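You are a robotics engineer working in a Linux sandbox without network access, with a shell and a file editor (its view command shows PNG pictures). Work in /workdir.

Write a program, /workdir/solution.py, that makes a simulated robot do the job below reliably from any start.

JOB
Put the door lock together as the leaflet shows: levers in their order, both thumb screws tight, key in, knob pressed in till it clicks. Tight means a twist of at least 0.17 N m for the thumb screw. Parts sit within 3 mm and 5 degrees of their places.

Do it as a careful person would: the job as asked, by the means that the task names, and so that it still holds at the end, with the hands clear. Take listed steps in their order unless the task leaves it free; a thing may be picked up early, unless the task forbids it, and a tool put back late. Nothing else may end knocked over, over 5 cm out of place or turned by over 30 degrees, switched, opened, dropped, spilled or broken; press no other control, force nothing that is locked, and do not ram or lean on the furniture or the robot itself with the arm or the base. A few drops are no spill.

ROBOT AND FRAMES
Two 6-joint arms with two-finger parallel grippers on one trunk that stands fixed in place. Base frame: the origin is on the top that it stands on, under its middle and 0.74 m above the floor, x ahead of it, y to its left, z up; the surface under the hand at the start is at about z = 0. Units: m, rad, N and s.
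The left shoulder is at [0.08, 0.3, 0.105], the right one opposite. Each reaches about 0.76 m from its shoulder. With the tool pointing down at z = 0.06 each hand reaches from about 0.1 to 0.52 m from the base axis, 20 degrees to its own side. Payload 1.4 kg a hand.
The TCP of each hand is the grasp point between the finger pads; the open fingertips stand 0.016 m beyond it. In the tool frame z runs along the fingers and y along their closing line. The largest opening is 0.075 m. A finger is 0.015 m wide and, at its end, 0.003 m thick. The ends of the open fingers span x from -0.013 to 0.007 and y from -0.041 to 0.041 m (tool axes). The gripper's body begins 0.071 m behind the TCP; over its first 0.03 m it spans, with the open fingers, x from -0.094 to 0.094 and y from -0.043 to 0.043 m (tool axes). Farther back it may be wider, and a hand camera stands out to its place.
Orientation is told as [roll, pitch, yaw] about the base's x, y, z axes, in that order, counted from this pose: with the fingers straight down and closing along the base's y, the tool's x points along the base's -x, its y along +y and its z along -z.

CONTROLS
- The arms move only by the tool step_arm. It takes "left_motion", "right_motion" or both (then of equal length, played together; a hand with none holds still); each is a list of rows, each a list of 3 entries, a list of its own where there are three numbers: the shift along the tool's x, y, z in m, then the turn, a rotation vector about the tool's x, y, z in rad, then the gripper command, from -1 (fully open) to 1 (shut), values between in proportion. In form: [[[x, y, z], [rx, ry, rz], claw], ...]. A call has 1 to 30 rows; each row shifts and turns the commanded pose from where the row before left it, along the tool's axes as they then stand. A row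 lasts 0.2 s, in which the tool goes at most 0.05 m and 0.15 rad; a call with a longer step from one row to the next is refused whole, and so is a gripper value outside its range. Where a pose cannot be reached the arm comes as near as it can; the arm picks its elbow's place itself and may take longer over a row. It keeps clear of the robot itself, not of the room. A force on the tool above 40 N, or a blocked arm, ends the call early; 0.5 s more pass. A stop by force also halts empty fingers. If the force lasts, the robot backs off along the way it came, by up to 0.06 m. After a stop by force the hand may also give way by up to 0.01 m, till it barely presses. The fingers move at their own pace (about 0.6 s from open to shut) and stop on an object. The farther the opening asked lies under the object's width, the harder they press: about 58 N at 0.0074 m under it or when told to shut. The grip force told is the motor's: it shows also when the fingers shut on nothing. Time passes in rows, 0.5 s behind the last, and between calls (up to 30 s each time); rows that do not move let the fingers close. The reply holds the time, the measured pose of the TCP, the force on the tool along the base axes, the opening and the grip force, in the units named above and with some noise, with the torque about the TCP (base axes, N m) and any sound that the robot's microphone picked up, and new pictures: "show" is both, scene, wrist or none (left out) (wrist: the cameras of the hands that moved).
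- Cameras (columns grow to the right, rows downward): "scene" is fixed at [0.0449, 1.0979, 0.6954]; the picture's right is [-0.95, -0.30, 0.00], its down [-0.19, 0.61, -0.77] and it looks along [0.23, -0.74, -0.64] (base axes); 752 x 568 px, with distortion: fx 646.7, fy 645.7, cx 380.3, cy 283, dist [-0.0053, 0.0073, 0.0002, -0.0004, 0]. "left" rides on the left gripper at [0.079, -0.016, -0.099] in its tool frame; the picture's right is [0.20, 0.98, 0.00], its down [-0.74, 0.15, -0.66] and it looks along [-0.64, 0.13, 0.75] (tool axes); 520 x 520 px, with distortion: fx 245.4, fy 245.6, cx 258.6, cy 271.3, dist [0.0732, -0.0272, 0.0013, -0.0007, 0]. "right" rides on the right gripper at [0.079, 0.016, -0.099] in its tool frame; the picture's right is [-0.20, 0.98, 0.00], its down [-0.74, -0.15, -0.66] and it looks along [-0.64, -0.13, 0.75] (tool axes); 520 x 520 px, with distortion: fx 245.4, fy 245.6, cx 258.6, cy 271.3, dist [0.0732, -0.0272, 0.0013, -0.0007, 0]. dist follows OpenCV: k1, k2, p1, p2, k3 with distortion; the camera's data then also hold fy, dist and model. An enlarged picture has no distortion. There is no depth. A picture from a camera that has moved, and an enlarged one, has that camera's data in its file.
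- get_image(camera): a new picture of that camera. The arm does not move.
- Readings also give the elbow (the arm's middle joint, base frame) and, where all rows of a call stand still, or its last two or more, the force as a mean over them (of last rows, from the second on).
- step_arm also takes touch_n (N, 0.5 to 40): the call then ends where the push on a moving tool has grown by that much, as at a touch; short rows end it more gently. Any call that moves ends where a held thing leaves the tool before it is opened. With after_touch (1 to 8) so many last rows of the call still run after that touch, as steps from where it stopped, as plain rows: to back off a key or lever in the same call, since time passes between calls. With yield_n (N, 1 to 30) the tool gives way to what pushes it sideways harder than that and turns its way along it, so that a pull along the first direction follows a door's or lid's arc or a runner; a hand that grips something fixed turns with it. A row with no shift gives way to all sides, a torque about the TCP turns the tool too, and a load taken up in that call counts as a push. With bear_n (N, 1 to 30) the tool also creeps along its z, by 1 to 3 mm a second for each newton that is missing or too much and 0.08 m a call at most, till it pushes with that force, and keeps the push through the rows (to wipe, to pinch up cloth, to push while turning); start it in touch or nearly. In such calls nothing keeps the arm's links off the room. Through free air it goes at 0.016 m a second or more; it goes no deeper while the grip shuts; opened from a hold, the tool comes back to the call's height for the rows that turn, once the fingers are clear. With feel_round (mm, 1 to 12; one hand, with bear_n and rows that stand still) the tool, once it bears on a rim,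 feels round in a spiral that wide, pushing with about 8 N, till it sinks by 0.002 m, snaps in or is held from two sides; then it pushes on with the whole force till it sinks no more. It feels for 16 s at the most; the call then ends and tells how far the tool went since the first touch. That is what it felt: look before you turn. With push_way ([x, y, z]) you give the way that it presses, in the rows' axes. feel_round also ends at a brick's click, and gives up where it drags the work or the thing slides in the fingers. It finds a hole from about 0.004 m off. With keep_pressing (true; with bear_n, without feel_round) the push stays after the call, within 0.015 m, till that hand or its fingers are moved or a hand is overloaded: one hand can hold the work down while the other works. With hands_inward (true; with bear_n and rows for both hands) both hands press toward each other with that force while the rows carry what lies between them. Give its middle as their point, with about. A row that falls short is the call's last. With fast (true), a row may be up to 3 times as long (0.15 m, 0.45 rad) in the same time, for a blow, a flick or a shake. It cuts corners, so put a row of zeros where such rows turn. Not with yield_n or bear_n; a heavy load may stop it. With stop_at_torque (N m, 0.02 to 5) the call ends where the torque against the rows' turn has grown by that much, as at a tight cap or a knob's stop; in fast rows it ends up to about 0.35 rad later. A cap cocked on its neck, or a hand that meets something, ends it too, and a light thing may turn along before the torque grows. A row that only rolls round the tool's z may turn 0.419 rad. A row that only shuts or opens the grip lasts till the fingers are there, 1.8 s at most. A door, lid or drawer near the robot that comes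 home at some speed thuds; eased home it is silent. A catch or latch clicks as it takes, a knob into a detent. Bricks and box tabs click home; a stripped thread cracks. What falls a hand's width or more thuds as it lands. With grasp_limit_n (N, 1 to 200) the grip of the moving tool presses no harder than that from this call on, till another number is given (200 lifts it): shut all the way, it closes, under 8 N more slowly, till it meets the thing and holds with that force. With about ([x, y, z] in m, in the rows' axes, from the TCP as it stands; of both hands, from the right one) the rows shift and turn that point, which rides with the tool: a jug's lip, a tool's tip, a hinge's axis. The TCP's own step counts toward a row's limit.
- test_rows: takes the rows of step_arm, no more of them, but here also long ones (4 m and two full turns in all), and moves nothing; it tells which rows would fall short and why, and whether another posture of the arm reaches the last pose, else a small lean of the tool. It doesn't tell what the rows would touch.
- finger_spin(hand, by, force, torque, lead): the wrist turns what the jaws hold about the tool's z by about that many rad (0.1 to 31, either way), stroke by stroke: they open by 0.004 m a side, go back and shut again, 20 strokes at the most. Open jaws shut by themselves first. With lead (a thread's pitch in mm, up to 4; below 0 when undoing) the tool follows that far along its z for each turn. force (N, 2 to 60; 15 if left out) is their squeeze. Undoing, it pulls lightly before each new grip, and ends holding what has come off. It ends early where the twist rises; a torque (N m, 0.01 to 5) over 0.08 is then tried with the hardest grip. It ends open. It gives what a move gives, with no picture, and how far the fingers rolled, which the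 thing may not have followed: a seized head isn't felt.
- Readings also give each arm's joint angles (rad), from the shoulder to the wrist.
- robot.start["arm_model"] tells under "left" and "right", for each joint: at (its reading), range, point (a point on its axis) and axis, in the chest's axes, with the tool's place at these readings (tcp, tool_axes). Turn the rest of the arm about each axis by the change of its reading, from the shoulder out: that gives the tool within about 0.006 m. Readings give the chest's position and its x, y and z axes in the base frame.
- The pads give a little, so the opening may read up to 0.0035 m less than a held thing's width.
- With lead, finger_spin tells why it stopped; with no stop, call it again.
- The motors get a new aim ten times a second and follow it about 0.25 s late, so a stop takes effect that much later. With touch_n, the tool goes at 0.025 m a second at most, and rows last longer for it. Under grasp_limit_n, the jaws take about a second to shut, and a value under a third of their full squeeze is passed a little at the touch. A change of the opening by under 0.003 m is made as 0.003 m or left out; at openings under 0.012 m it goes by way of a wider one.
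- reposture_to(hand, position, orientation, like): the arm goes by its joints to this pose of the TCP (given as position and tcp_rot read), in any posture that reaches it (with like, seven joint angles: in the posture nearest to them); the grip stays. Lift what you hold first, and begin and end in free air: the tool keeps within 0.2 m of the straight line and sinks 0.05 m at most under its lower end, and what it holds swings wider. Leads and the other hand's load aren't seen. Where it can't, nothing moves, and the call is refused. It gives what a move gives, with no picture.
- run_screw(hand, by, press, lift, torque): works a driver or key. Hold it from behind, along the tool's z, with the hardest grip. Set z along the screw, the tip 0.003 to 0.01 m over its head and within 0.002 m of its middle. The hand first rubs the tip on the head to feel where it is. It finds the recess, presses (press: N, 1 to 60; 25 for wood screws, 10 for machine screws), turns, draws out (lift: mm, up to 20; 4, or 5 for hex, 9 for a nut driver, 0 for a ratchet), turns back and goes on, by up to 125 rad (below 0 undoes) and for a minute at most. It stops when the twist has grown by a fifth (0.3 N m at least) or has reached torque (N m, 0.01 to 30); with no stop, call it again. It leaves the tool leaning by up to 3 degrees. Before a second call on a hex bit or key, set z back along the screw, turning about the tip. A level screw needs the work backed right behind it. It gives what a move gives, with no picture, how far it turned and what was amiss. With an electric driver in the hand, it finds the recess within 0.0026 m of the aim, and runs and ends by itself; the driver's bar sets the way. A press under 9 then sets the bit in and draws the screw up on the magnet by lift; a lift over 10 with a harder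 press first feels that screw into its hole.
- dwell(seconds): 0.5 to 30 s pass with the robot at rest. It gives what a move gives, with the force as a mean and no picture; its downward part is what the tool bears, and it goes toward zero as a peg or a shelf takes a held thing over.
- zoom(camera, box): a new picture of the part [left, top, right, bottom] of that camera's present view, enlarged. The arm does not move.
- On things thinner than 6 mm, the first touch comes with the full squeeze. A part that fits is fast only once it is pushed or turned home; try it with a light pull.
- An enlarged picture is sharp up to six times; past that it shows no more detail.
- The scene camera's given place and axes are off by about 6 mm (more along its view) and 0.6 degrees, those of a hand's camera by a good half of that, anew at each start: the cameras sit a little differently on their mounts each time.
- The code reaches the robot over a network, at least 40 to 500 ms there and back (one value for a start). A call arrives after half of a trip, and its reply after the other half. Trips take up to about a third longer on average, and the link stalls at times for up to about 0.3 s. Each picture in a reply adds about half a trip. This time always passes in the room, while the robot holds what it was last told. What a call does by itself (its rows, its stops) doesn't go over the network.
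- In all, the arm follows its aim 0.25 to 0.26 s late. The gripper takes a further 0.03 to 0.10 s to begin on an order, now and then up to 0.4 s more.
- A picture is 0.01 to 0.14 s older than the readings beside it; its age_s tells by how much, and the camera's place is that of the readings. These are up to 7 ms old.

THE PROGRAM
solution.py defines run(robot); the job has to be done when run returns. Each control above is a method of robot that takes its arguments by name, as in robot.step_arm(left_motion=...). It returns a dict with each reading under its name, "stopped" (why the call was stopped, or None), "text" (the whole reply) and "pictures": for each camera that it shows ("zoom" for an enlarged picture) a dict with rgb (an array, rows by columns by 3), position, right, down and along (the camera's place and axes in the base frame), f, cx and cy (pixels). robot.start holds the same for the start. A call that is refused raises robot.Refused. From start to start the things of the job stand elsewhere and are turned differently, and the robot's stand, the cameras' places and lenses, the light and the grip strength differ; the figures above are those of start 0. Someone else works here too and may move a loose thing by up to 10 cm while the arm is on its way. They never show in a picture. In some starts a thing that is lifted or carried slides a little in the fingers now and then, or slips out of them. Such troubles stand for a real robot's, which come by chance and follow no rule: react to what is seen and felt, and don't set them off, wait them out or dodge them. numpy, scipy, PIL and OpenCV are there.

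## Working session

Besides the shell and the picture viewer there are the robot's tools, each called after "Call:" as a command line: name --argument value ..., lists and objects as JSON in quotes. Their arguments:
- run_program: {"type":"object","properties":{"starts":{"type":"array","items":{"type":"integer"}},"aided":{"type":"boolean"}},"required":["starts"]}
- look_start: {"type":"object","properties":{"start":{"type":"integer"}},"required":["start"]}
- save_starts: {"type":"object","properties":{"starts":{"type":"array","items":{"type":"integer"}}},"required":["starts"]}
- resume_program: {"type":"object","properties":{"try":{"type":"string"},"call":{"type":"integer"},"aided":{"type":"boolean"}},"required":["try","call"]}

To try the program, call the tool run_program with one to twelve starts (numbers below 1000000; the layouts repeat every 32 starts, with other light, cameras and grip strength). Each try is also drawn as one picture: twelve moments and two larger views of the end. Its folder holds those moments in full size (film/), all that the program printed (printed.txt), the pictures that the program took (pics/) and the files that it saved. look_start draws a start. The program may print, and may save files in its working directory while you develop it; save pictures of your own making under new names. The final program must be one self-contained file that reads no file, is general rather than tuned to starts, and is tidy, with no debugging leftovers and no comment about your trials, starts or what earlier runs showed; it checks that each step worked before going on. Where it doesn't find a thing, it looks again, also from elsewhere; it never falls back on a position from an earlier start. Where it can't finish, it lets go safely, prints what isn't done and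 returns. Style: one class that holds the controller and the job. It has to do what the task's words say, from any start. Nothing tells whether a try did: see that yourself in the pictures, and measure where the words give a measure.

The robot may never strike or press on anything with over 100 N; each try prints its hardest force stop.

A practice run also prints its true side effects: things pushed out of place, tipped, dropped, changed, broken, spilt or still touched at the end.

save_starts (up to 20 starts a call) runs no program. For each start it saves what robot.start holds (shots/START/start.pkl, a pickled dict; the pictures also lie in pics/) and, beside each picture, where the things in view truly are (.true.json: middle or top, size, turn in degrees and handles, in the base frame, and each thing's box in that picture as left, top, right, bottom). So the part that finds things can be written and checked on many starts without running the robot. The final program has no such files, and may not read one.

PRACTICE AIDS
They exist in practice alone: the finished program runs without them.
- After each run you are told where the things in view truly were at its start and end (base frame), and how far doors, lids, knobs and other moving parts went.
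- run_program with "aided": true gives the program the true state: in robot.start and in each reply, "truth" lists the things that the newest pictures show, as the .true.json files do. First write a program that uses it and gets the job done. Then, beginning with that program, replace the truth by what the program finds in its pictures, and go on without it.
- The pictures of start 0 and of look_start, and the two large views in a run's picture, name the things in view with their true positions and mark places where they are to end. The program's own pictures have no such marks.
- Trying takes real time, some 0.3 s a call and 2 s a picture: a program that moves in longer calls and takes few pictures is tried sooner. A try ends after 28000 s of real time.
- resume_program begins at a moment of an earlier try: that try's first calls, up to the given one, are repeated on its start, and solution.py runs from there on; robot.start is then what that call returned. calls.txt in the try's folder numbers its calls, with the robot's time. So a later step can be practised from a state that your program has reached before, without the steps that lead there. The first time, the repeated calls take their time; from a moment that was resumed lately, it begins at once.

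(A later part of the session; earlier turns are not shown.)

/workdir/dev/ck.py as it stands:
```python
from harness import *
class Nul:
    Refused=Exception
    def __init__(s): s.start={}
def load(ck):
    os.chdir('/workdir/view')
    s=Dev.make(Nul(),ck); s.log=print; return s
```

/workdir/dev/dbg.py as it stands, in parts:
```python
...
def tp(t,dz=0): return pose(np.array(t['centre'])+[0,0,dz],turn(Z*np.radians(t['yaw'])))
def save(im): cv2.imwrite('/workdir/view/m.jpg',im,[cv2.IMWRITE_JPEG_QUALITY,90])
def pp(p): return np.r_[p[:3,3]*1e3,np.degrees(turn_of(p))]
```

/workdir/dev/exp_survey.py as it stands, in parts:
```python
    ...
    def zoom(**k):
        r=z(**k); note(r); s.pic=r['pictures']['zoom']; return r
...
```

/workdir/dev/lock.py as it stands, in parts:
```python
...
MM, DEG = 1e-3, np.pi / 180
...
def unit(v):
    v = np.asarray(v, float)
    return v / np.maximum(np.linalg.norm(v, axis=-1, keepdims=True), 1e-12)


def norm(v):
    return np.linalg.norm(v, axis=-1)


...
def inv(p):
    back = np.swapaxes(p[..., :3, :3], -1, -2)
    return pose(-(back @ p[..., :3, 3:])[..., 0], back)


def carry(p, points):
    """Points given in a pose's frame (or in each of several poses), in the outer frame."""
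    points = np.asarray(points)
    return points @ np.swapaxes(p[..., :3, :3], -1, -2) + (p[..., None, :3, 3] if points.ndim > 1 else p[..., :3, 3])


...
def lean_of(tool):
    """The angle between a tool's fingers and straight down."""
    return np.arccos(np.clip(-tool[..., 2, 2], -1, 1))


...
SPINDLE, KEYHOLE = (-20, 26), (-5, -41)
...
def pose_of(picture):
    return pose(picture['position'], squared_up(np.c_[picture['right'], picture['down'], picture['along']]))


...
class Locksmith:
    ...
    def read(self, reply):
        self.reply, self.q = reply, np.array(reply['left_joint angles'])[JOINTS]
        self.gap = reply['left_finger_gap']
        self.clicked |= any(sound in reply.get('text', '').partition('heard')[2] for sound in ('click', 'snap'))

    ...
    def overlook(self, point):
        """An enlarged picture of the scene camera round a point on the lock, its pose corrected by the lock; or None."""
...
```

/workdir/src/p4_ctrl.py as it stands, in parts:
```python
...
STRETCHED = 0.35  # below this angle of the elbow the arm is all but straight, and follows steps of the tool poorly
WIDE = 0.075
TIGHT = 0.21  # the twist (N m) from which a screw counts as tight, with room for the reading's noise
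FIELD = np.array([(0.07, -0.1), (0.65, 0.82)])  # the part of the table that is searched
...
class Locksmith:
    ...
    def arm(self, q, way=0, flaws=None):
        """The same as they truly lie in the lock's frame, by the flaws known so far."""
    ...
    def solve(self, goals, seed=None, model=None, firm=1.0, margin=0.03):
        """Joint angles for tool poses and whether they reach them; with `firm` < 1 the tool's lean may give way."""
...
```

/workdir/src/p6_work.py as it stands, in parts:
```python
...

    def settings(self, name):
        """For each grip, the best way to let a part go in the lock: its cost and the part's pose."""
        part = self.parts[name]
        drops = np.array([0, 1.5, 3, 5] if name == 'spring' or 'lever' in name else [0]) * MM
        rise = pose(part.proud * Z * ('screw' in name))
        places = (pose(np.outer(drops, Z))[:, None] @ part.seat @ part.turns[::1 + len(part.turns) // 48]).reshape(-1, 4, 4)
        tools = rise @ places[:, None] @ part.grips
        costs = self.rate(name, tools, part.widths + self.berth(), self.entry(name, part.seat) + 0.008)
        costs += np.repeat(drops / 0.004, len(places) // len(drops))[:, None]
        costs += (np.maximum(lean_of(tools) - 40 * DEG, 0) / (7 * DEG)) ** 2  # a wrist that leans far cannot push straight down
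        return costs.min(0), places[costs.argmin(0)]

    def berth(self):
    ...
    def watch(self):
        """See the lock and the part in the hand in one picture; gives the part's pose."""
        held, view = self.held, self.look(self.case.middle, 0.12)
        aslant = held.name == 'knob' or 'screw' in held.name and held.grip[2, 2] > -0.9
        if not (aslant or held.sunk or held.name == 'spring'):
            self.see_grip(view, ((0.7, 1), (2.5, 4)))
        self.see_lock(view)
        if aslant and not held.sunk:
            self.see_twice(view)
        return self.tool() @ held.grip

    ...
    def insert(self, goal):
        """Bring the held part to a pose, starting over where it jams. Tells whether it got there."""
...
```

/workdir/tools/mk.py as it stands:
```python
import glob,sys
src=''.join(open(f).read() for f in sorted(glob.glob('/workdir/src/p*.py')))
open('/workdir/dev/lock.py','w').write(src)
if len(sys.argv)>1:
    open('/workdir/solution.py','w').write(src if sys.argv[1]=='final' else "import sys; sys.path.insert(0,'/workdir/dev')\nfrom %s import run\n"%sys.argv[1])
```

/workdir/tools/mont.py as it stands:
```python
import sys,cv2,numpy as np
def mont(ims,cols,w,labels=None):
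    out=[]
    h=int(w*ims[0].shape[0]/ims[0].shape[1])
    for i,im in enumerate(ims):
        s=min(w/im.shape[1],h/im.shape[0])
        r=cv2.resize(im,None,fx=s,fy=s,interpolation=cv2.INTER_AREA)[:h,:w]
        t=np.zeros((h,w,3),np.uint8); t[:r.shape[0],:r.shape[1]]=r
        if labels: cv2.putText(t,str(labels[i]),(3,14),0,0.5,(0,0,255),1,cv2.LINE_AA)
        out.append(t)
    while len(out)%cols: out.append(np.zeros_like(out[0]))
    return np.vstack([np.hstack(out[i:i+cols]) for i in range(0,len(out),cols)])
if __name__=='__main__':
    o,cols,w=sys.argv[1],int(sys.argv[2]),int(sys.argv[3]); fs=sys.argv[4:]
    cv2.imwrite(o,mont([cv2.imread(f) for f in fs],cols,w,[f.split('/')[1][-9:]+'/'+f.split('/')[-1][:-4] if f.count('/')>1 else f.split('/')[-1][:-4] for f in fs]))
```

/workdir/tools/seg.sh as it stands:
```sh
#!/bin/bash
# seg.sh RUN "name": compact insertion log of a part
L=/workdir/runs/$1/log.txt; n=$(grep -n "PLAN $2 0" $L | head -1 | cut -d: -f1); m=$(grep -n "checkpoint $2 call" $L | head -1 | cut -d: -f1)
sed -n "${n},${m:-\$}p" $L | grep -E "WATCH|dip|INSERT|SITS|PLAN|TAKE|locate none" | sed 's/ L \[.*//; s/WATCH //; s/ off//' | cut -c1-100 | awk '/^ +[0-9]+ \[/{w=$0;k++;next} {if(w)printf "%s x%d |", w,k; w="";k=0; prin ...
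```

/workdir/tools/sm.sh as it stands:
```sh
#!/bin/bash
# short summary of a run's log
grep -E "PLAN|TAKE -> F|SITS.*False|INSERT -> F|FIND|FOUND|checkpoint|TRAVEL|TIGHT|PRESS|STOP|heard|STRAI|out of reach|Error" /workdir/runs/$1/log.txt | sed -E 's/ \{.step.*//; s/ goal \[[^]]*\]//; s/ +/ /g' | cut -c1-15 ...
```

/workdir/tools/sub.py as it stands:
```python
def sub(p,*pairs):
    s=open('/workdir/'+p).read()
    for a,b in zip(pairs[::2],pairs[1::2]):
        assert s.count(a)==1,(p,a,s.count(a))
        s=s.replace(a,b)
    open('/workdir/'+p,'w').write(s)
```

```bash
cd /workdir; bash tools/sm.sh 038_start106; echo; bash tools/sm.sh 038_start109
```

```text
== checkpoint lock call 12 t 34 real 31
FIND all
FOUND; missing []
== checkpoint found call 100 t 325 real 402
PLAN latch bolt 0 final at [-136.7 128.7 20.5] tip [22. 0. 3.] w 7.6+14 lean 1/0 1s
TAKE -> False gap 22.1
FIND ['latch bolt']
FOUND; missing []
== checkpoint refound call 111 t 356 real 444
PLAN latch bolt 1 final at [-43.9 122.5 22.8] tip [18. 0. 6.] w 7.6+14 lean 0/0 1s
== checkpoint latch bolt call 171 t 462 real 562
PLAN follower 0 final at [-409.9 82. 17.8] tip [-0.7 0.8 16.7] w 17.9+14 lean 18/18 2s
== checkpoint follower call 224 t 552 real 685
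PLAN spring 0 final at [-18.7 198.2 6.1] tip [-1.6 0. -0.8] w 11.0+14 lean 29/27 9s
== checkpoint spring call 284 t 661 real 815
PLAN dead bolt 0 final at [-214.2 -86.2 24.3] tip [43.7 0.5 8.5] w 37.2+14 lean 9/9 1s
== checkpoint dead bolt call 363 t 781 real 982
PLAN brass lever 0 final at [167.9 -20.4 23.6] tip [-18. 0. -1.5] w 22.0+14 lean 0/0 1s
== checkpoint brass lever call 421 t 873 real 1105
PLAN copper lever 0 final at [ 168.6 -129.4 23.5] tip [-18. 0. -1.5] w 22.0+14 lean 0/0 1s
== checkpoint copper lever call 465 t 940 real 1201
PLAN blue lever 0 final at [167.7 -74.2 23.2] tip [-18. 0. -1.5] w 22.0+14 lean 0/0 1s
== checkpoint blue lever call 510 t 1011 real 1294
PLAN cover 0 final at [193.8 119.8 33.5] tip [-19.5 26.4 5. ] w 29.6+14 lean 9/9 0s
== checkpoint cover call 599 t 1150 real 1554
PLAN first screw 0 final at [-284.7 -125.2 30.9] tip [ 0. 0. 14.] w 22.7+14 lean 0/0 2s
== checkpoint first screw call 640 t 1214 real 1666
PLAN second screw 0 STAGE at [103.3 195. 11.5] tip [ 4. 0. 18.6] w 22.7+14 lean 11/47 3s
PLAN second screw 0 final at [-129.6 88.2 29.3] tip [-1.8 -0. 14.4] w 22.7+14 lean 25/27 1s
== checkpoint second screw call 719 t 1368 real 1842
TIGHTEN first screw True
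== checkpoint tight first screw call 801 t 1656 real 2348
TIGHTEN second screw True
== checkpoint tight second screw call 884 t 1950 real 2849
PLAN key 0 final at [ 50.5 -124.8 69.8] tip [ 0. 0. 54.] w 4.8+14 lean 4/0 0s
== checkpoint key call 936 t 2024 real 2969
PLAN knob 0 STAGE at [-352.4 -41.3 28.3] tip [ 8.4 1.5 64.2] w 46.0+10 lean 11/10 4s
PLAN knob 0 final at [-276.6 -65.9 30.6] tip [-5.3 -0. 59.7] w 46.0+14 lean 37/36 1s
== checkpoint knob call 1542 t 2804 real 5351
 [1558] step 4 z115.2 F[ 3.1 -0.6 17.8] T-0.01 gap12.2 g0 heard: snap
PRESS knob True

== checkpoint lock call 12 t 33 real 31
FIND all
FOUND; missing []
== checkpoint found call 156 t 478 real 577
PLAN latch bolt 0 final at [-224.6 105.6 20.3] tip [22. 0. 3.] w 7.6+14 lean 1/0 1s
== checkpoint latch bolt call 214 t 568 real 685
PLAN follower 0 STAGE at [ -76.6 -191. 13.2] tip [-4. -2.9 10.9] w 25.9+14 lean 17/23 11s
PLAN follower 0 STAGE at [-334. -111.6 24.8] tip [-4. -2.1 7.9] w 25.9+14 lean 45/45 6s
PLAN follower 0 final at [-329.7 -112.7 28.5] tip [ 0. 0. 12.] w 17.9+14 lean 1/0 2s
== checkpoint follower call 314 t 741 real 882
PLAN spring 0 final at [-137.3 60.1 18.4] tip [-1.8 -0. 0. ] w 11.0+14 lean 3/0 7s
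== checkpoint spring call 368 t 828 real 1000
PLAN dead bolt 0 final at [-435.7 32. 16.2] tip [43.7 0.5 8.5] w 37.2+14 lean 9/9 1s
== checkpoint dead bolt call 427 t 927 real 1146
PLAN brass lever 0 final at [168.4 -20. 23.6] tip [-18. 0. -1.5] w 22.0+14 lean 1/0 1s
== checkpoint brass lever call 478 t 1001 real 1257
PLAN copper lever 0 final at [ 167.7 -129.7 23.9] tip [-18. 0. -1.5] w 22.0+14 lean 1/0 1s
== checkpoint copper lever call 524 t 1066 real 1354
PLAN blue lever 0 final at [167.7 -75.3 24.8] tip [-18. 0. -1.5] w 22.0+14 lean 0/0 1s
== checkpoint blue lever call 571 t 1134 real 1448
PLAN cover 0 final at [194.2 120.3 32.2] tip [-19.5 26.4 5. ] w 29.6+14 lean 9/9 0s
== checkpoint cover call 626 t 1219 real 1591
PLAN first screw 0 final at [-144. -83. 30.5] tip [ 0. 0. 14.] w 22.7+14 lean 1/0 2s
== checkpoint first screw call 665 t 1274 real 1686
PLAN second screw 0 final at [ 24. 120. 30.9] tip [ 0. 0. 14.] w 22.7+14 lean 1/0 2s
== checkpoint second screw call 711 t 1350 real 1802
 [787] step 3 {'grasp_limit_n': 200} z63.1 F[ 0.6 -0.2 -0.2] T0.00 gap34.3 g0 left hand out of reach, approached as far as the arm can: row 1 (row 1: 
TIGHTEN first screw True
== checkpoint tight first screw call 788 t 1616 real 2264
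 [860] step 3 {'grasp_limit_n': 200} z63.2 F[-0.3 0.1 0.4] T-0.04 gap33.6 g0 left hand out of reach, approached as far as the arm can: row 1 (row 1: t
 [865] step 3 {'grasp_limit_n': 200} z63.1 F[ 0.4 0. -0.2] T-0.02 gap33.6 g0 left hand out of reach, approached as far as the arm can: row 1 (row 1: t
TIGHTEN second screw True
== checkpoint tight second screw call 866 t 1888 real 2727
PLAN key 0 final at [ 51.2 -124.8 69.8] tip [ 0. 0. 54.] w 4.8+14 lean 4/0 0s
== checkpoint key call 912 t 1951 real 2816
PLAN knob 0 STAGE at [-310.1 1.6 25.8] tip [ 3. 0. 25.5] w 9.0+14 lean 7/8 6s
PLAN knob 0 final at [-276.1 -65.9 30.7] tip [-5.3 -0. 59.7] w 46.0+14 lean 37/36 1s
== checkpoint knob call 1000 t 2101 real 3043
 [1013] step 4 z114.8 F[ 1.4 -0.3 17.9] T0.01 gap11.9 g0 heard: snap
PRESS knob True
```

```bash
cd /workdir && grep -A3 "^door key" view/summ.txt; for r in 035_start81 035_start94 036_start65 036_start69 037_start96 037_start98 038_start106 038_start109; do L=runs/$r/log.txt; n=$(grep -n "SITS key" $L | tail -1 | cut -d: -f1); echo $r; sed -n "$((n-40)),${n}p" $L | grep -E "WATCH" | tail -1 | cut -c1-70;  sed -n "$((n-12)),${n}p" $L | grep -E "locate|SITS" | cut -c1-120; done
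```

```text
door key 26
    0 [0.205, 0.198, 0.05] [0.029, 0.006, 0.075] -90.0 4 [0.011, 0.088]
    1 [0.255, 0.198, 0.05] [0.029, 0.006, 0.075] -90.0 4 [0.011, 0.088]
    2 [0.255, 0.198, 0.05] [0.029, 0.006, 0.075] -90.0 4 [0.011, 0.088]
035_start81
  WATCH 935 off [0.8 0.6 0. ] [-0.2  2.   0.5] L [0.7 0.3 0.3] 
  locate 940 1 [-0.8  1.1 -0.8] [ 2.9 -0.4 -1.8]
SITS key True [([0.289, 0.258, 0.053], -90.0, 4)]
035_start94
  WATCH 1330 off [ 1.7 -0.2  0.2] [-1.9  0.2  0. ] L [ 0.5 -0.  -0.1] 
  locate 1335 1 [-2.3  0.2 -1.2] [-1.  -3.8 -0.3]
SITS key True [([0.291, 0.258, 0.053], -90.0, 5)]
036_start65
  WATCH 981 off [ 0.6  0.8 -0.7] [-0.   0.3  0.3] L [ 0.5 -0.   0.4] 
  locate 986 1 [-0.7  0.2 -1. ] [ 0.8 -2.3 -1.2]
SITS key True []
036_start69
  WATCH 945 off [ 0.3  0.5 -0.6] [0.  1.1 0.1] L [ 0.3 -0.3 -0.1] 
  locate 950 1 [-0.4 -0.2 -1.8] [ 0.8 -1.1 -1.2]
SITS key True []
037_start96
  WATCH 1112 off [ 1.5  0.2 -0.3] [-1.7  1.3  0.4] L [-0.3  0.4  0. ] 
  locate 1117 1 [-0.1  0.7 -0.2] [ 2.2  0.8 -0.9]
SITS key True []
037_start98
  WATCH 926 off [ 0.2  0.2 -1.7] [0.1 0.4 0. ] L [-0.3 -0.2  0.4] 
  locate 931 1 [-1.3 -0.3 -2.5] [ 0.7 -2.2 -1.1]
  locate 933 2 [-2.  -0.4 -0.5] [ 1.  -3.2 -1. ]
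SITS key True []
038_start106
  WATCH 930 off [ 0.2 -0.6 -0.3] [0.5 1.4 0.1] L [ 0.1 -0.1  0.4] 
  locate 935 1 [-1.8 -0.1 -0.7] [-1.1 -4.4 -0.5]
SITS key True []
038_start109
  WATCH 906 off [ 0.5 -0.7 -1.1] [0.3 0.5 0. ] L [ 0.6 -0.  -0. ] 
  locate 911 1 [ 0.2  0.4 -1.7] [ 2.6 -0.4 -1.7]
SITS key True []
```

```bash
cd /workdir && bash tools/seg.sh 038_start106 knob | cut -c1-110 | head -90
```

```text
PLAN knob 0 STAGE at [-352.4 -41.3 28.3] tip [ 8.4 1.5 64.2] w 46.0+10 lean 11/10 goal [-335. -1
TAKE -> True gap 45.0
PLAN knob 0 final at [-276.6 -65.9 30.6] tip [-5.3 -0. 59.7] w 46.0+14 lean 37/36 goal [-20. 26
TAKE -> True gap 45.0
 988 [-1.1 3.4 41. ] [ 6.2 -0.6 0.4] x2 | dip 40 -> 33 HELD lag 34
 locate none
 993 [ 0.3 2.7 37.7] [ 3.7 -0.6 -0.1] x1 | dip 53 -> 6 HELD lag 34
 locate none
 996 [ 0.3 2.2 38.1] [ 2.1 -0.5 -0.1] x1 | dip 56 -> 1 HELD lag 39
 locate none
 1000 [ 0.5 1.1 36.5] [ 1.2 -0.6 -0.1] x1 | dip -18 -> -18 lag -14
 locate none
 1003 [ 0.4 -0.3 38.8] [ 1.8 -0.6 -0.1] x1 | locate none
 1006 [-0.1 0. 38.7] [ 1.7 -0.5 -0.1] x1 | locate none
 1009 [-0.4 0.9 38.6] [ 1.8 -0.4 -0.2] x1 | locate none
 1012 [ 0.1 0.9 38.5] [ 1.9 -0.6 -0. ] x1 | locate none
 1015 [ 0.5 0.7 38.2] [ 1.9 -0.6 -0.3] x1 | locate none
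 1018 [ 0.4 1.7 38.4] [ 2.2 -0.6 -0.3] x1 | locate none
 1021 [ 0.2 1.2 38. ] [ 2. -0.6 -0.2] x1 | locate none
 1024 [ 0.5 0.9 37.9] [ 2. -0.6 -0.2] x1 | dip -9 -> -11 lag -12
 locate none
 1028 [ 0.9 1.4 40.1] [ 2.7 -0.7 -0.3] x1 | locate none
 1031 [ 0.3 1.4 39.9] [ 2.3 -0.6 -0.2] x1 | dip 22 -> 21 lag 15
 locate none
 1034 [ 0.4 -0.7 32.9] [ 0.3 -0.7 0.1] x1 | dip 28 -> 25 lag 27
 locate none
 1040 [ 0.4 -1.1 26.2] [-0.4 -0.6 -0.1] x1 | dip 30 -> 5 HELD lag 35
 locate none
 1044 [ 0.5 -0.6 26.1] [-1.6 -0.6 0.2] x1 | dip 29 -> 6 HELD lag 34
 locate none
 1048 [ 0.2 -0.5 26. ] [-2. -0.3 -0.1] x1 | dip -14 -> -22 lag -6
 locate none
 1051 [ 0.3 0.2 30.8] [-1.2 -0.3 -0.3] x1 | locate none
 1054 [-0.4 0.3 30.5] [-1.1 -0.3 -0. ] x1 | locate none
 1057 [-0.1 0.2 30.7] [-1.2 -0.3 -0.1] x1 | locate none
 1060 [ 0. 0.1 30.8] [-2.1 -0.4 -0.1] x1 | locate none
 1063 [ 0.1 0.3 30.8] [-2.3 -0.4 -0.2] x1 | locate none
 1066 [ 0.2 0.3 30.7] [-2.1 -0.5 0. ] x1 | locate none
 1069 [-0. 0.6 30.5] [-1.9 -0.3 -0. ] x1 | locate none
 1071 [ 0. 0.5 30.5] [-1.6 -0.4 -0.4] x1 | dip 29 -> 12 HELD lag 37
 locate none
 1075 [-0. 4.7 27.2] [ 0.7 -0.1 0.1] x1 | dip 17 -> 2 HELD lag 38
 locate none
 1080 [-0.5 6.4 26.1] [ 2.9 0.2 -0.4] x1 | dip -28 -> -33 lag -9
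 locate none
 1083 [-0.4 1.3 35.1] [-0.9 0. -0.7] x1 | dip 17 -> 18 lag 13
 locate none
 1087 [ 0.1 1.1 30. ] [-2. -0.2 -0.2] x1 | locate none
 1090 [ 0.3 0.3 30.6] [-2.7 -0.2 -0.2] x1 | locate none
 1092 [ 0.3 0.6 30.5] [-2.7 -0.2 -0.2] x1 | dip 26 -> 9 HELD lag 40
 locate none
 1096 [ 0.3 0.4 26.9] [-3.4 -0.2 -0.2] x1 | dip 25 -> 2 HELD lag 37
 locate none
 1100 [ 0.3 0.3 26.8] [-3.5 -0.1 -0.3] x1 | dip -15 -> -20 lag -9
 locate none
 1103 [ 0.3 -0.2 30.8] [-3.2 -0.1 -0.5] x1 | locate none
 1106 [ 0.3 -0.2 31.3] [-3.3 -0.2 -0.3] x1 | locate none
 1109 [ 0.3 -0.5 31.3] [-3.8 -0.3 0.2] x1 | locate none
 1112 [ 0.2 -0.5 31.2] [-3.9 -0.1 -0.1] x1 | locate none
 1115 [ 0.3 -0.6 31.2] [-3.8 -0.3 -0.1] x1 | locate none
 1118 [ 0.2 -0.4 31. ] [-4.1 -0.2 -0.3] x1 | locate none
 1121 [ 0.2 -0.4 31. ] [-4.1 -0.3 -0.3] x1 | locate none
 1124 [ 0.2 -0.2 31. ] [-4.1 -0.2 -0.1] x1 | locate none
 1127 [ 0.3 -0. 31. ] [-4. -0.3 0. ] x1 | locate none
 1130 [ 0.3 -0.2 31. ] [-4.3 -0.4 -0. ] x1 | dip 30 -> 14 HELD lag 37
 locate none
 1134 [ 0.3 3.9 27.2] [-3.2 -0.2 -0. ] x1 | dip 20 -> 5 HELD lag 35
 locate none
 1139 [ 0.3 4.2 26.8] [-4.8 0. -0.2] x1 | dip -24 -> -26 lag -11
 locate none
 1148 [ 3.6 0.3 40.5] [ 4.3 -1.1 -0.3] x1 | locate none
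 1150 [ 3.6 0.3 40.5] [ 4.3 -1.1 -0.3] x1 | dip 43 -> 47 lag 30
 locate none
 1156 [ 2.4 8.4 37.9] [ 2.9 -0.3 -0.4] x1 | dip 11 -> 12 lag 33
 locate none
 1162 [ 2.4 9.1 37.9] [ 1. -0.1 -0.4] x1 | dip 8 -> 2 HELD lag 37
 locate none
 1168 [ 2.4 6. 37.6] [-2.1 -0.1 -0.3] x1 | dip 41 -> -1 HELD lag 41
 locate none
 1171 [ 2.4 6. 37.6] [-2.9 -0.1 -0.3] x1 | dip 45 -> 0 HELD lag 40
 locate none
 1175 [ 2.2 6.1 37.6] [-3. -0.1 -0.3] x1 | dip -36 -> -48 lag -2
 locate none
 1178 [-0.7 -7.3 37.9] [-4.4 0.4 0.2] x1 | dip 7 -> 11 lag 22
 locate none
 1184 [-2.8 -5.7 35.9] [-4.4 1.1 -0. ] x1 | dip -2 -> 0 lag 6
 locate none
 1187 [-1.1 -3.1 37.3] [-3.8 0.8 -0.4] x1 | dip -4 -> -19 lag -1
 locate none
 1191 [-1.1 -1.3 44.9] [-3. 0.6 -0.1] x1 | dip 19 -> 23 lag 16
```

```bash
cd /workdir && L=runs/038_start106/log.txt; n=$(grep -n "PLAN knob 0 final" $L | head -1 | cut -d: -f1); sed -n "$n,$((n+50))p" $L | grep -v "^   \[\|shake" | cut -c1-130; sed -n "$n,\$p" $L | grep -E "see_grip|anchor|INSERT|locate [0-9]" | cut -c1-110 | uniq | head -50; ls runs/038_start106/ov | awk -F_ '$1>965 && $1<1000' | tr '\n' ' '
```

```text
PLAN knob 0 final at [-276.6  -65.9   30.6] tip [-5.3 -0.  59.7] w 46.0+14 lean 37/36 goal [-20.  26.   6.  -0.  -0. -90.] 1s
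  anchor 965 True [-1.9 -0.9  0.2]
  grasp 966 knob score 0.54 n 369 [-1.3 -1.1 -1.4] [2.7 5.1 0.4]
  grasp 969 knob score 0.53 n 354 [-0.5 -0.6 -0.4] [1.  0.2 0.3]
TAKE -> True gap 45.0
  anchor 980 True [-3.4 -0.6  1.1]
  see_grip 981 knob score 0.58 n 349 [ 0.1  0.1 -0.2] [-0.6 -0.5 -2.8]
  overlook 986 False
  overlook 986 False
  locate 986 1 [ 0.1 -0.4  0.2] [-0.4 -0.  -0.1]
  WATCH 986 off [-1.1  2.5 40.9] [ 5.2 -0.6  0.2] L [ 0.3  0.8 -0.1] []
  overlook 988 False
  locate 988 1 [0.  0.2 0. ] [0.9 0.  0.1]
  WATCH 988 off [-1.1  3.4 41. ] [ 6.2 -0.6  0.4] L [ 0.   0.1 -0. ] []
  dip 40 -> 33 HELD lag 34
  overlook 993 True
  locate none
  locate 993 1 [-0.  -0.4  0. ] [-1.   0.1  0. ]
  WATCH 993 off [ 0.3  2.7 37.7] [ 3.7 -0.6 -0.1] L [0.2 0.  0.5] []
  dip 53 -> 6 HELD lag 34
  overlook 996 True
  locate none
  locate 996 1 [-0.1 -1.3  0.2] [-1.6  0.1  0. ]
  WATCH 996 off [ 0.3  2.2 38.1] [ 2.1 -0.5 -0.1] L [-0.3  0.3  0.5] []
  anchor 965 True [-1.9 -0.9  0.2]
  anchor 980 True [-3.4 -0.6  1.1]
  see_grip 981 knob score 0.58 n 349 [ 0.1  0.1 -0.2] [-0.6 -0.5 -2.8]
  locate 986 1 [ 0.1 -0.4  0.2] [-0.4 -0.  -0.1]
  locate 988 1 [0.  0.2 0. ] [0.9 0.  0.1]
  locate 993 1 [-0.  -0.4  0. ] [-1.   0.1  0. ]
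  locate 996 1 [-0.1 -1.3  0.2] [-1.6  0.1  0. ]
  locate 1000 1 [-0.1  0.4 -0.3] [-0.5 -0.1  0. ]
  locate 1003 1 [ 0.  -0.6  0.3] [0. 0. 0.]
  locate 1006 1 [-0.   0.  -0.1] [-0.1  0.  -0. ]
  locate 1009 1 [ 0.   0.2 -0.1] [-0.1  0.  -0.1]
  locate 1012 1 [ 0. -0.  0.] [ 0.1 -0.1  0.1]
  locate 1015 1 [0. 0. 0.] [ 0.   0.  -0.1]
  locate 1018 1 [-0.   0.1 -0.1] [-0.  0.  0.]
  locate 1021 1 [ 0.  -0.1  0.1] [ 0. -0.  0.]
  locate 1024 1 [ 0.  -0.1  0.1] [ 0.1  0.  -0.1]
  locate 1028 1 [-0.   0.5 -0.3] [ 0.2 -0.   0.1]
  locate 1031 1 [ 0.   0.2 -0.1] [-0.4 -0.   0. ]
  locate 1034 1 [-0.  -0.4  0.2] [-0.5 -0.1  0.1]
  locate 1040 1 [-0.   0.4 -0.2] [ 0.6 -0.  -0.2]
  locate 1044 1 [-0.  -0.3 -0.1] [-1.   0.1 -0.1]
  locate 1048 1 [ 0.  -0.1 -0. ] [-0.3  0.1 -0.2]
  locate 1051 1 [-0.1 -0.3  0.1] [-0.1 -0.  -0.1]
  locate 1054 1 [-0.  0.  0.] [ 0.1  0.  -0.1]
  locate 1057 1 [ 0.  -0.2  0.1] [-0.2 -0.  -0. ]
  locate 1060 1 [-0.  -0.1 -0.1] [-1.  -0.1 -0.1]
  locate 1063 1 [ 0.  -0.2  0.1] [-0.1  0.  -0.1]
  locate 1066 1 [-0.  0.  0.] [0.  0.  0.1]
  locate 1069 1 [-0.   0.1 -0.1] [0.2 0.  0. ]
  locate 1071 1 [-0.  -0.1  0.1] [ 0.2 -0.  -0.2]
  locate 1075 1 [-0.   1.1 -0.4] [2.9 0.2 0.4]
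  locate 1080 1 [ 0.   0.7 -0.2] [ 2.3  0.1 -0. ]
  locate 1083 1 [-0.1 -2.2  0.4] [-5.7 -0.  -0.1]
  locate 1087 1 [ 0.   0.3 -0. ] [ 0.1 -0.   0. ]
  locate 1090 1 [-0.  -1.   0.4] [-0.9  0.   0.1]
  locate 1092 1 [ 0.   0.1 -0.1] [0.1 0.  0. ]
  locate 1096 1 [-0.   0.7 -0.3] [-0.1 -0.1 -0. ]
  locate 1100 1 [ 0. -0.  0.] [ 0. -0.  0.]
  locate 1103 1 [-0.  -0.8  0.2] [-0.5  0.1 -0. ]
  locate 1106 1 [-0.  -0.3  0.2] [-0.2 -0.  -0.1]
  locate 1109 1 [ 0.  -0.  -0.1] [-0.5  0.   0.1]
  locate 1112 1 [-0.  -0.1  0. ] [-0.  -0.   0.1]
  locate 1115 1 [ 0. -0.  0.] [ 0. -0. -0.]
  locate 1118 1 [-0.   0.3 -0.1] [-0.3  0.1 -0.1]
  locate 1121 1 [-0.  0. -0.] [-0.  -0.1  0.1]
  locate 1124 1 [ 0. -0.  0.] [-0.   0.1  0. ]
  locate 1127 1 [-0.  -0.1  0. ] [ 0.2 -0.1 -0.1]
  locate 1130 1 [-0.   0.1 -0. ] [-0.4 -0.1  0.1]
  locate 1134 1 [-0.1  0.9 -0.3] [1.4 0.1 0.1]
  locate 1139 1 [-0.1 -0.9  0.2] [-1.7  0.2  0.1]
0966_grasp.jpg 0969_grasp.jpg 0981_see_grip.jpg 0986_locate.jpg 0986_watch.jpg 0988_locate.jpg 0988_watch.jpg 0993_locate.jpg 0993_watch.jpg 0996_locate.jpg 0996_watch.jpg 
```

```bash
cd /workdir && R=runs/038_start106; ls $R/pics | wc -l; sed -n 983,996p $R/calls.txt; python - <<'E'
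import json,glob
fs=sorted(glob.glob('/workdir/runs/038_start106/pics/*.json'))
print(fs[0],open(fs[-1]).read()[:600])
sc=[f for f in fs if abs(json.load(open(f))['position'][2]-0.95)<.1]
print(len(sc),[f.split('/')[-1] for f in sc[:10]])
E
```

```text
1204
983 2129.4 s step_arm
984 2129.6 s zoom
985 2130.1 s zoom
986 2131.3 s zoom
987 2132.0 s zoom
988 2132.5 s zoom
989 2135.5 s step_arm
990 2137.2 s step_arm
991 2138.3 s step_arm
992 2138.5 s zoom
993 2139.0 s zoom
994 2140.4 s step_arm
995 2140.7 s zoom
996 2141.1 s zoom
/workdir/runs/038_start106/pics/000_left.json {"position": [0.2403, 0.5415, 0.1936], "right": [-0.8438, 0.5204, -0.1306], "down": [0.324, 0.6882, 0.6491], "along": [0.4277, 0.5054, -0.7495], "f": 634.0, "cx": 251.2, "cy": 386.0, "age_s": 0.041}
0 []
```

```bash
cd /workdir && R=runs/038_start106; ls $R/pics | sed 's/^[0-9]*_//' | sort | uniq -c; ls $R/pics | grep scene | head; grep -c overlook $R/log.txt; grep -n "overlook" $R/log.txt | head -20; for r in runs/03[5-8]*; do echo $r $(grep -c "overlook.*True" $r/log.txt) $(grep -c "overlook.*False" $r/log.txt) $(grep -c "locate none" $r/log.txt); done
```

```text
      1 left.json
      1 left.png
      1 right.json
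      1 right.png
      1 scene.json
      1 scene.png
    599 zoom.json
    599 zoom.png
000_scene.json
000_scene.png
142
1468:  overlook 986 False
1469:  overlook 986 False
1472:  overlook 988 False
1480:  overlook 993 True
1486:  overlook 996 True
1494:  overlook 1000 True
1500:  overlook 1003 True
1506:  overlook 1006 True
1512:  overlook 1009 True
1518:  overlook 1012 True
1524:  overlook 1015 True
1530:  overlook 1018 True
1536:  overlook 1021 True
1542:  overlook 1024 True
1550:  overlook 1028 True
1556:  overlook 1031 True
1562:  overlook 1034 True
1572:  overlook 1040 True
1580:  overlook 1044 True
1588:  overlook 1048 True
runs/035_start81 12 14 0
runs/035_start94 12 31 0
runs/036_start65 73 0 2
runs/036_start69 14 0 0
runs/037_start96 14 0 0
runs/037_start98 14 0 0
runs/038_start106 139 3 154
runs/038_start109 10 0 0
```

```bash
cd /workdir && python - <<'E'
import json,glob,os,subprocess
out=[]
for R in ('038_start106','035_start81','035_start94'):
    c=json.load(open('runs/%s/pics/000_scene.json'%R))['position']
    sc=[f for f in sorted(glob.glob('runs/%s/pics/*zoom.json'%R)) if abs(json.load(open(f))['position'][2]-c[2])<.01]
    print(R,len(sc),[os.path.basename(f)[:4] for f in sc[:8]])
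    pick=[0,1,3,8] if R.endswith('106') else [1,len(sc)-1]
    out+=[sc[i].replace('.json','.png') for i in pick]
subprocess.run(['python','tools/mont.py','view/m.jpg','3','520']+out)
E
grep -n "overlook" runs/035_start94/log.txt | tr '\n' ' ' | cut -c1-900
```

```text
038_start106 142 ['1041', '1042', '1044', '1049', '1052', '1057', '1060', '1063']
035_start81 26 ['1053', '1057', '1059', '1064', '1069', '1072', '1075', '1078']
035_start94 43 ['1458', '1459', '1463', '1465', '1469', '1472', '1475', '1478']
1178:  overlook 767 False 1181:  overlook 769 False 1188:  overlook 773 False 1193:  overlook 776 False 1198:  overlook 779 False 1201:  overlook 781 False 1207:  overlook 785 False 1215:  overlook 790 False 1224:  overlook 796 False 1233:  overlook 802 False 1242:  overlook 808 False 1251:  overlook 814 False 1259:  overlook 819 False 1268:  overlook 825 False 1277:  overlook 831 False 1285:  overlook 836 False 1294:  overlook 842 False 1303:  overlook 848 False 1311:  overlook 853 False 1318:  overlook 857 False 1325:  overlook 861 False 1330:  overlook 864 False 1335:  overlook 867 False 1340:  overlook 870 False 1343:  overlook 872 False 1348:  overlook 875 False 1356:  overlook 880 False 1365:  overlook 886 False 1374:  overlook 892 False 1382:  overlook 897 False 1390:  overlook 902 False 2085:  overlook 1392 True 2086:  overlook 1392 True 2092:  overlook 1396 True 2095:  overlook 
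```

View /workdir/view/m.jpg

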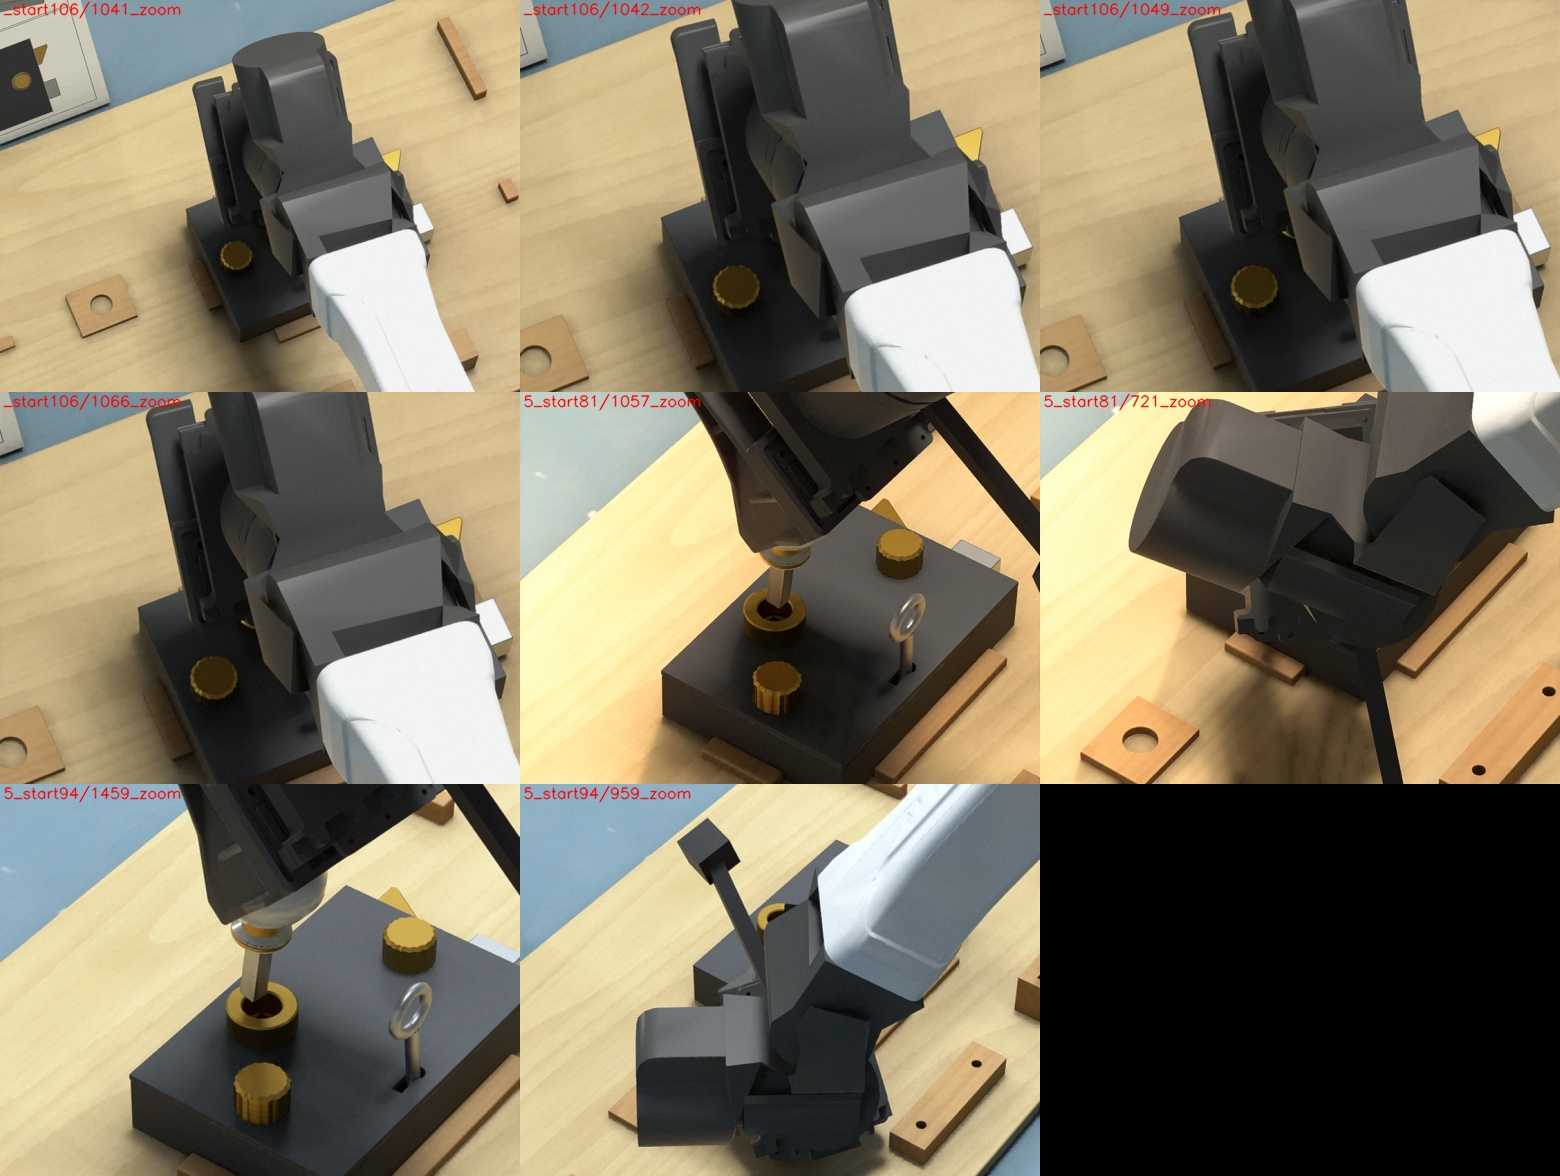

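```bash
cd /workdir && python - <<'E'
import sys; sys.path.insert(0,'tools')
from sub import sub
sub('src/p6_work.py',
"""    def settings(self, name):""",
"""    def screening(self, q, point):
        \"\"\"From 0 to 1, how surely the arm at these joint angles hides a point from the scene camera.\"\"\"
        tool, _, joints = self.arm(q)
        links = [np.linspace(joints[:, i], joints[:, i + 1], 7, axis=1) for i in range(1, 5)]
        hand = carry(tool, np.array([(-44, 0, -130), (-60, 0, -85), (-20, 0, -85), (-15, 0, -50)]) * MM)
        way = unit(carry(self.stand, self.robot.start['pictures']['scene']['position']) - point)
        return np.interp(norm(np.cross(np.hstack(links + [hand]) - point, way)).min(1), (0.035, 0.06), (1, 0))

    def settings(self, name):""",
"""        return costs.min(0), places[costs.argmin(0)]
""",
"""        if name == 'knob' or 'screw' in name:
            aslant = np.isfinite(costs) & (lean_of(tools) > ASLANT)
            costs[aslant] += 6 * self.screening(self.solve(tools[aslant])[0], part.seat[:3, 3] + 0.01 * Z)
        return costs.min(0), places[costs.argmin(0)]
""",
"""'screw' in held.name and held.grip[2, 2] > -0.9""","""'screw' in held.name and lean_of(held.grip) > ASLANT""")
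sub('src/p4_ctrl.py',
"""WIDE = 0.075
""","""ASLANT = 25 * DEG  # a round part held at more than this lean needs a second view
WIDE = 0.075
""")
E
python tools/mk.py exp
cat > tools/t_scr.py <<'E'
import sys,glob,json; sys.path.insert(0,'/workdir/dev')
from ck import *
for r in sorted(glob.glob('/workdir/runs/03[5-8]*')):
    s=load(r+'/ck_key.pkl'); c=json.load(open(r+'/pics/000_scene.json'))['position']
    fs=sorted(glob.glob(r+'/pics/*zoom.json'),key=lambda f:int(os.path.basename(f).split('_')[0])); J=[json.load(open(f)) for f in fs]
    sc=[i for i,j in enumerate(J) if abs(j['position'][2]-c[2])<.01 and abs(J[i-1]['position'][2]-c[2])>.01]
    out=[]
    for i in sc[1::max(1,len(sc)//5)]:
        t=pose_of(J[i-1])@inv(s.mount); q=s.solve(t,None,s.chain)[0]; tool=s.arm(q)[0]
        knob=norm(tool[:2,3]-np.array(SPINDLE)*MM)<.02
        p=np.r_[tool[:2,3],.045 if knob else .035]
        _,_,joints=s.arm(q[None]); links=[np.linspace(joints[:,k],joints[:,k+1],7,axis=1) for k in range(1,5)]
        hand=carry(tool[None],np.array([(-44,0,-130),(-60,0,-85),(-20,0,-85),(-15,0,-50)])*MM); way=unit(carry(s.stand,c)-p)
        out.append(('knob' if knob else 'screw',round(norm(np.cross(np.hstack(links+[hand])-p,way)).min()*1e3)))
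    print(os.path.basename(r),np.round(c,2),out)
E
python tools/t_scr.py
```

```text
035_start81 [-0.2  1.1  1.1] [('screw', 22), ('screw', 17), ('screw', 14), ('knob', 68), ('knob', 71)]
035_start94 [-0.1  0.9  0.8] [('screw', 12), ('screw', 12), ('screw', 14), ('screw', 11), ('knob', 81), ('knob', 64)]
036_start65 [-0.2 -0.4  0.9] [('knob', 85), ('knob', 69), ('knob', 63), ('knob', 79), ('knob', 77), ('knob', 70)]
036_start69 [-0.1  1.   0.8] [('knob', 84), ('knob', 77), ('knob', 78), ('knob', 78), ('knob', 78), ('knob', 71)]
037_start96 [-0.   1.   0.8] [('knob', 82), ('knob', 73), ('knob', 72), ('knob', 75), ('knob', 75), ('knob', 68)]
037_start98 [-0.2 -0.5  0.7] [('knob', 96), ('knob', 84), ('knob', 85), ('knob', 84), ('knob', 84), ('knob', 78)]
038_start106 [-0.2  0.5  1.4] [('knob', 25), ('knob', 24), ('knob', 21), ('knob', 19), ('knob', 15)]
038_start109 [0.1 1.1 0.7] [('knob', 93), ('knob', 93), ('knob', 86), ('knob', 87), ('knob', 87), ('knob', 87), ('knob', 80), ('knob', 75)]
```

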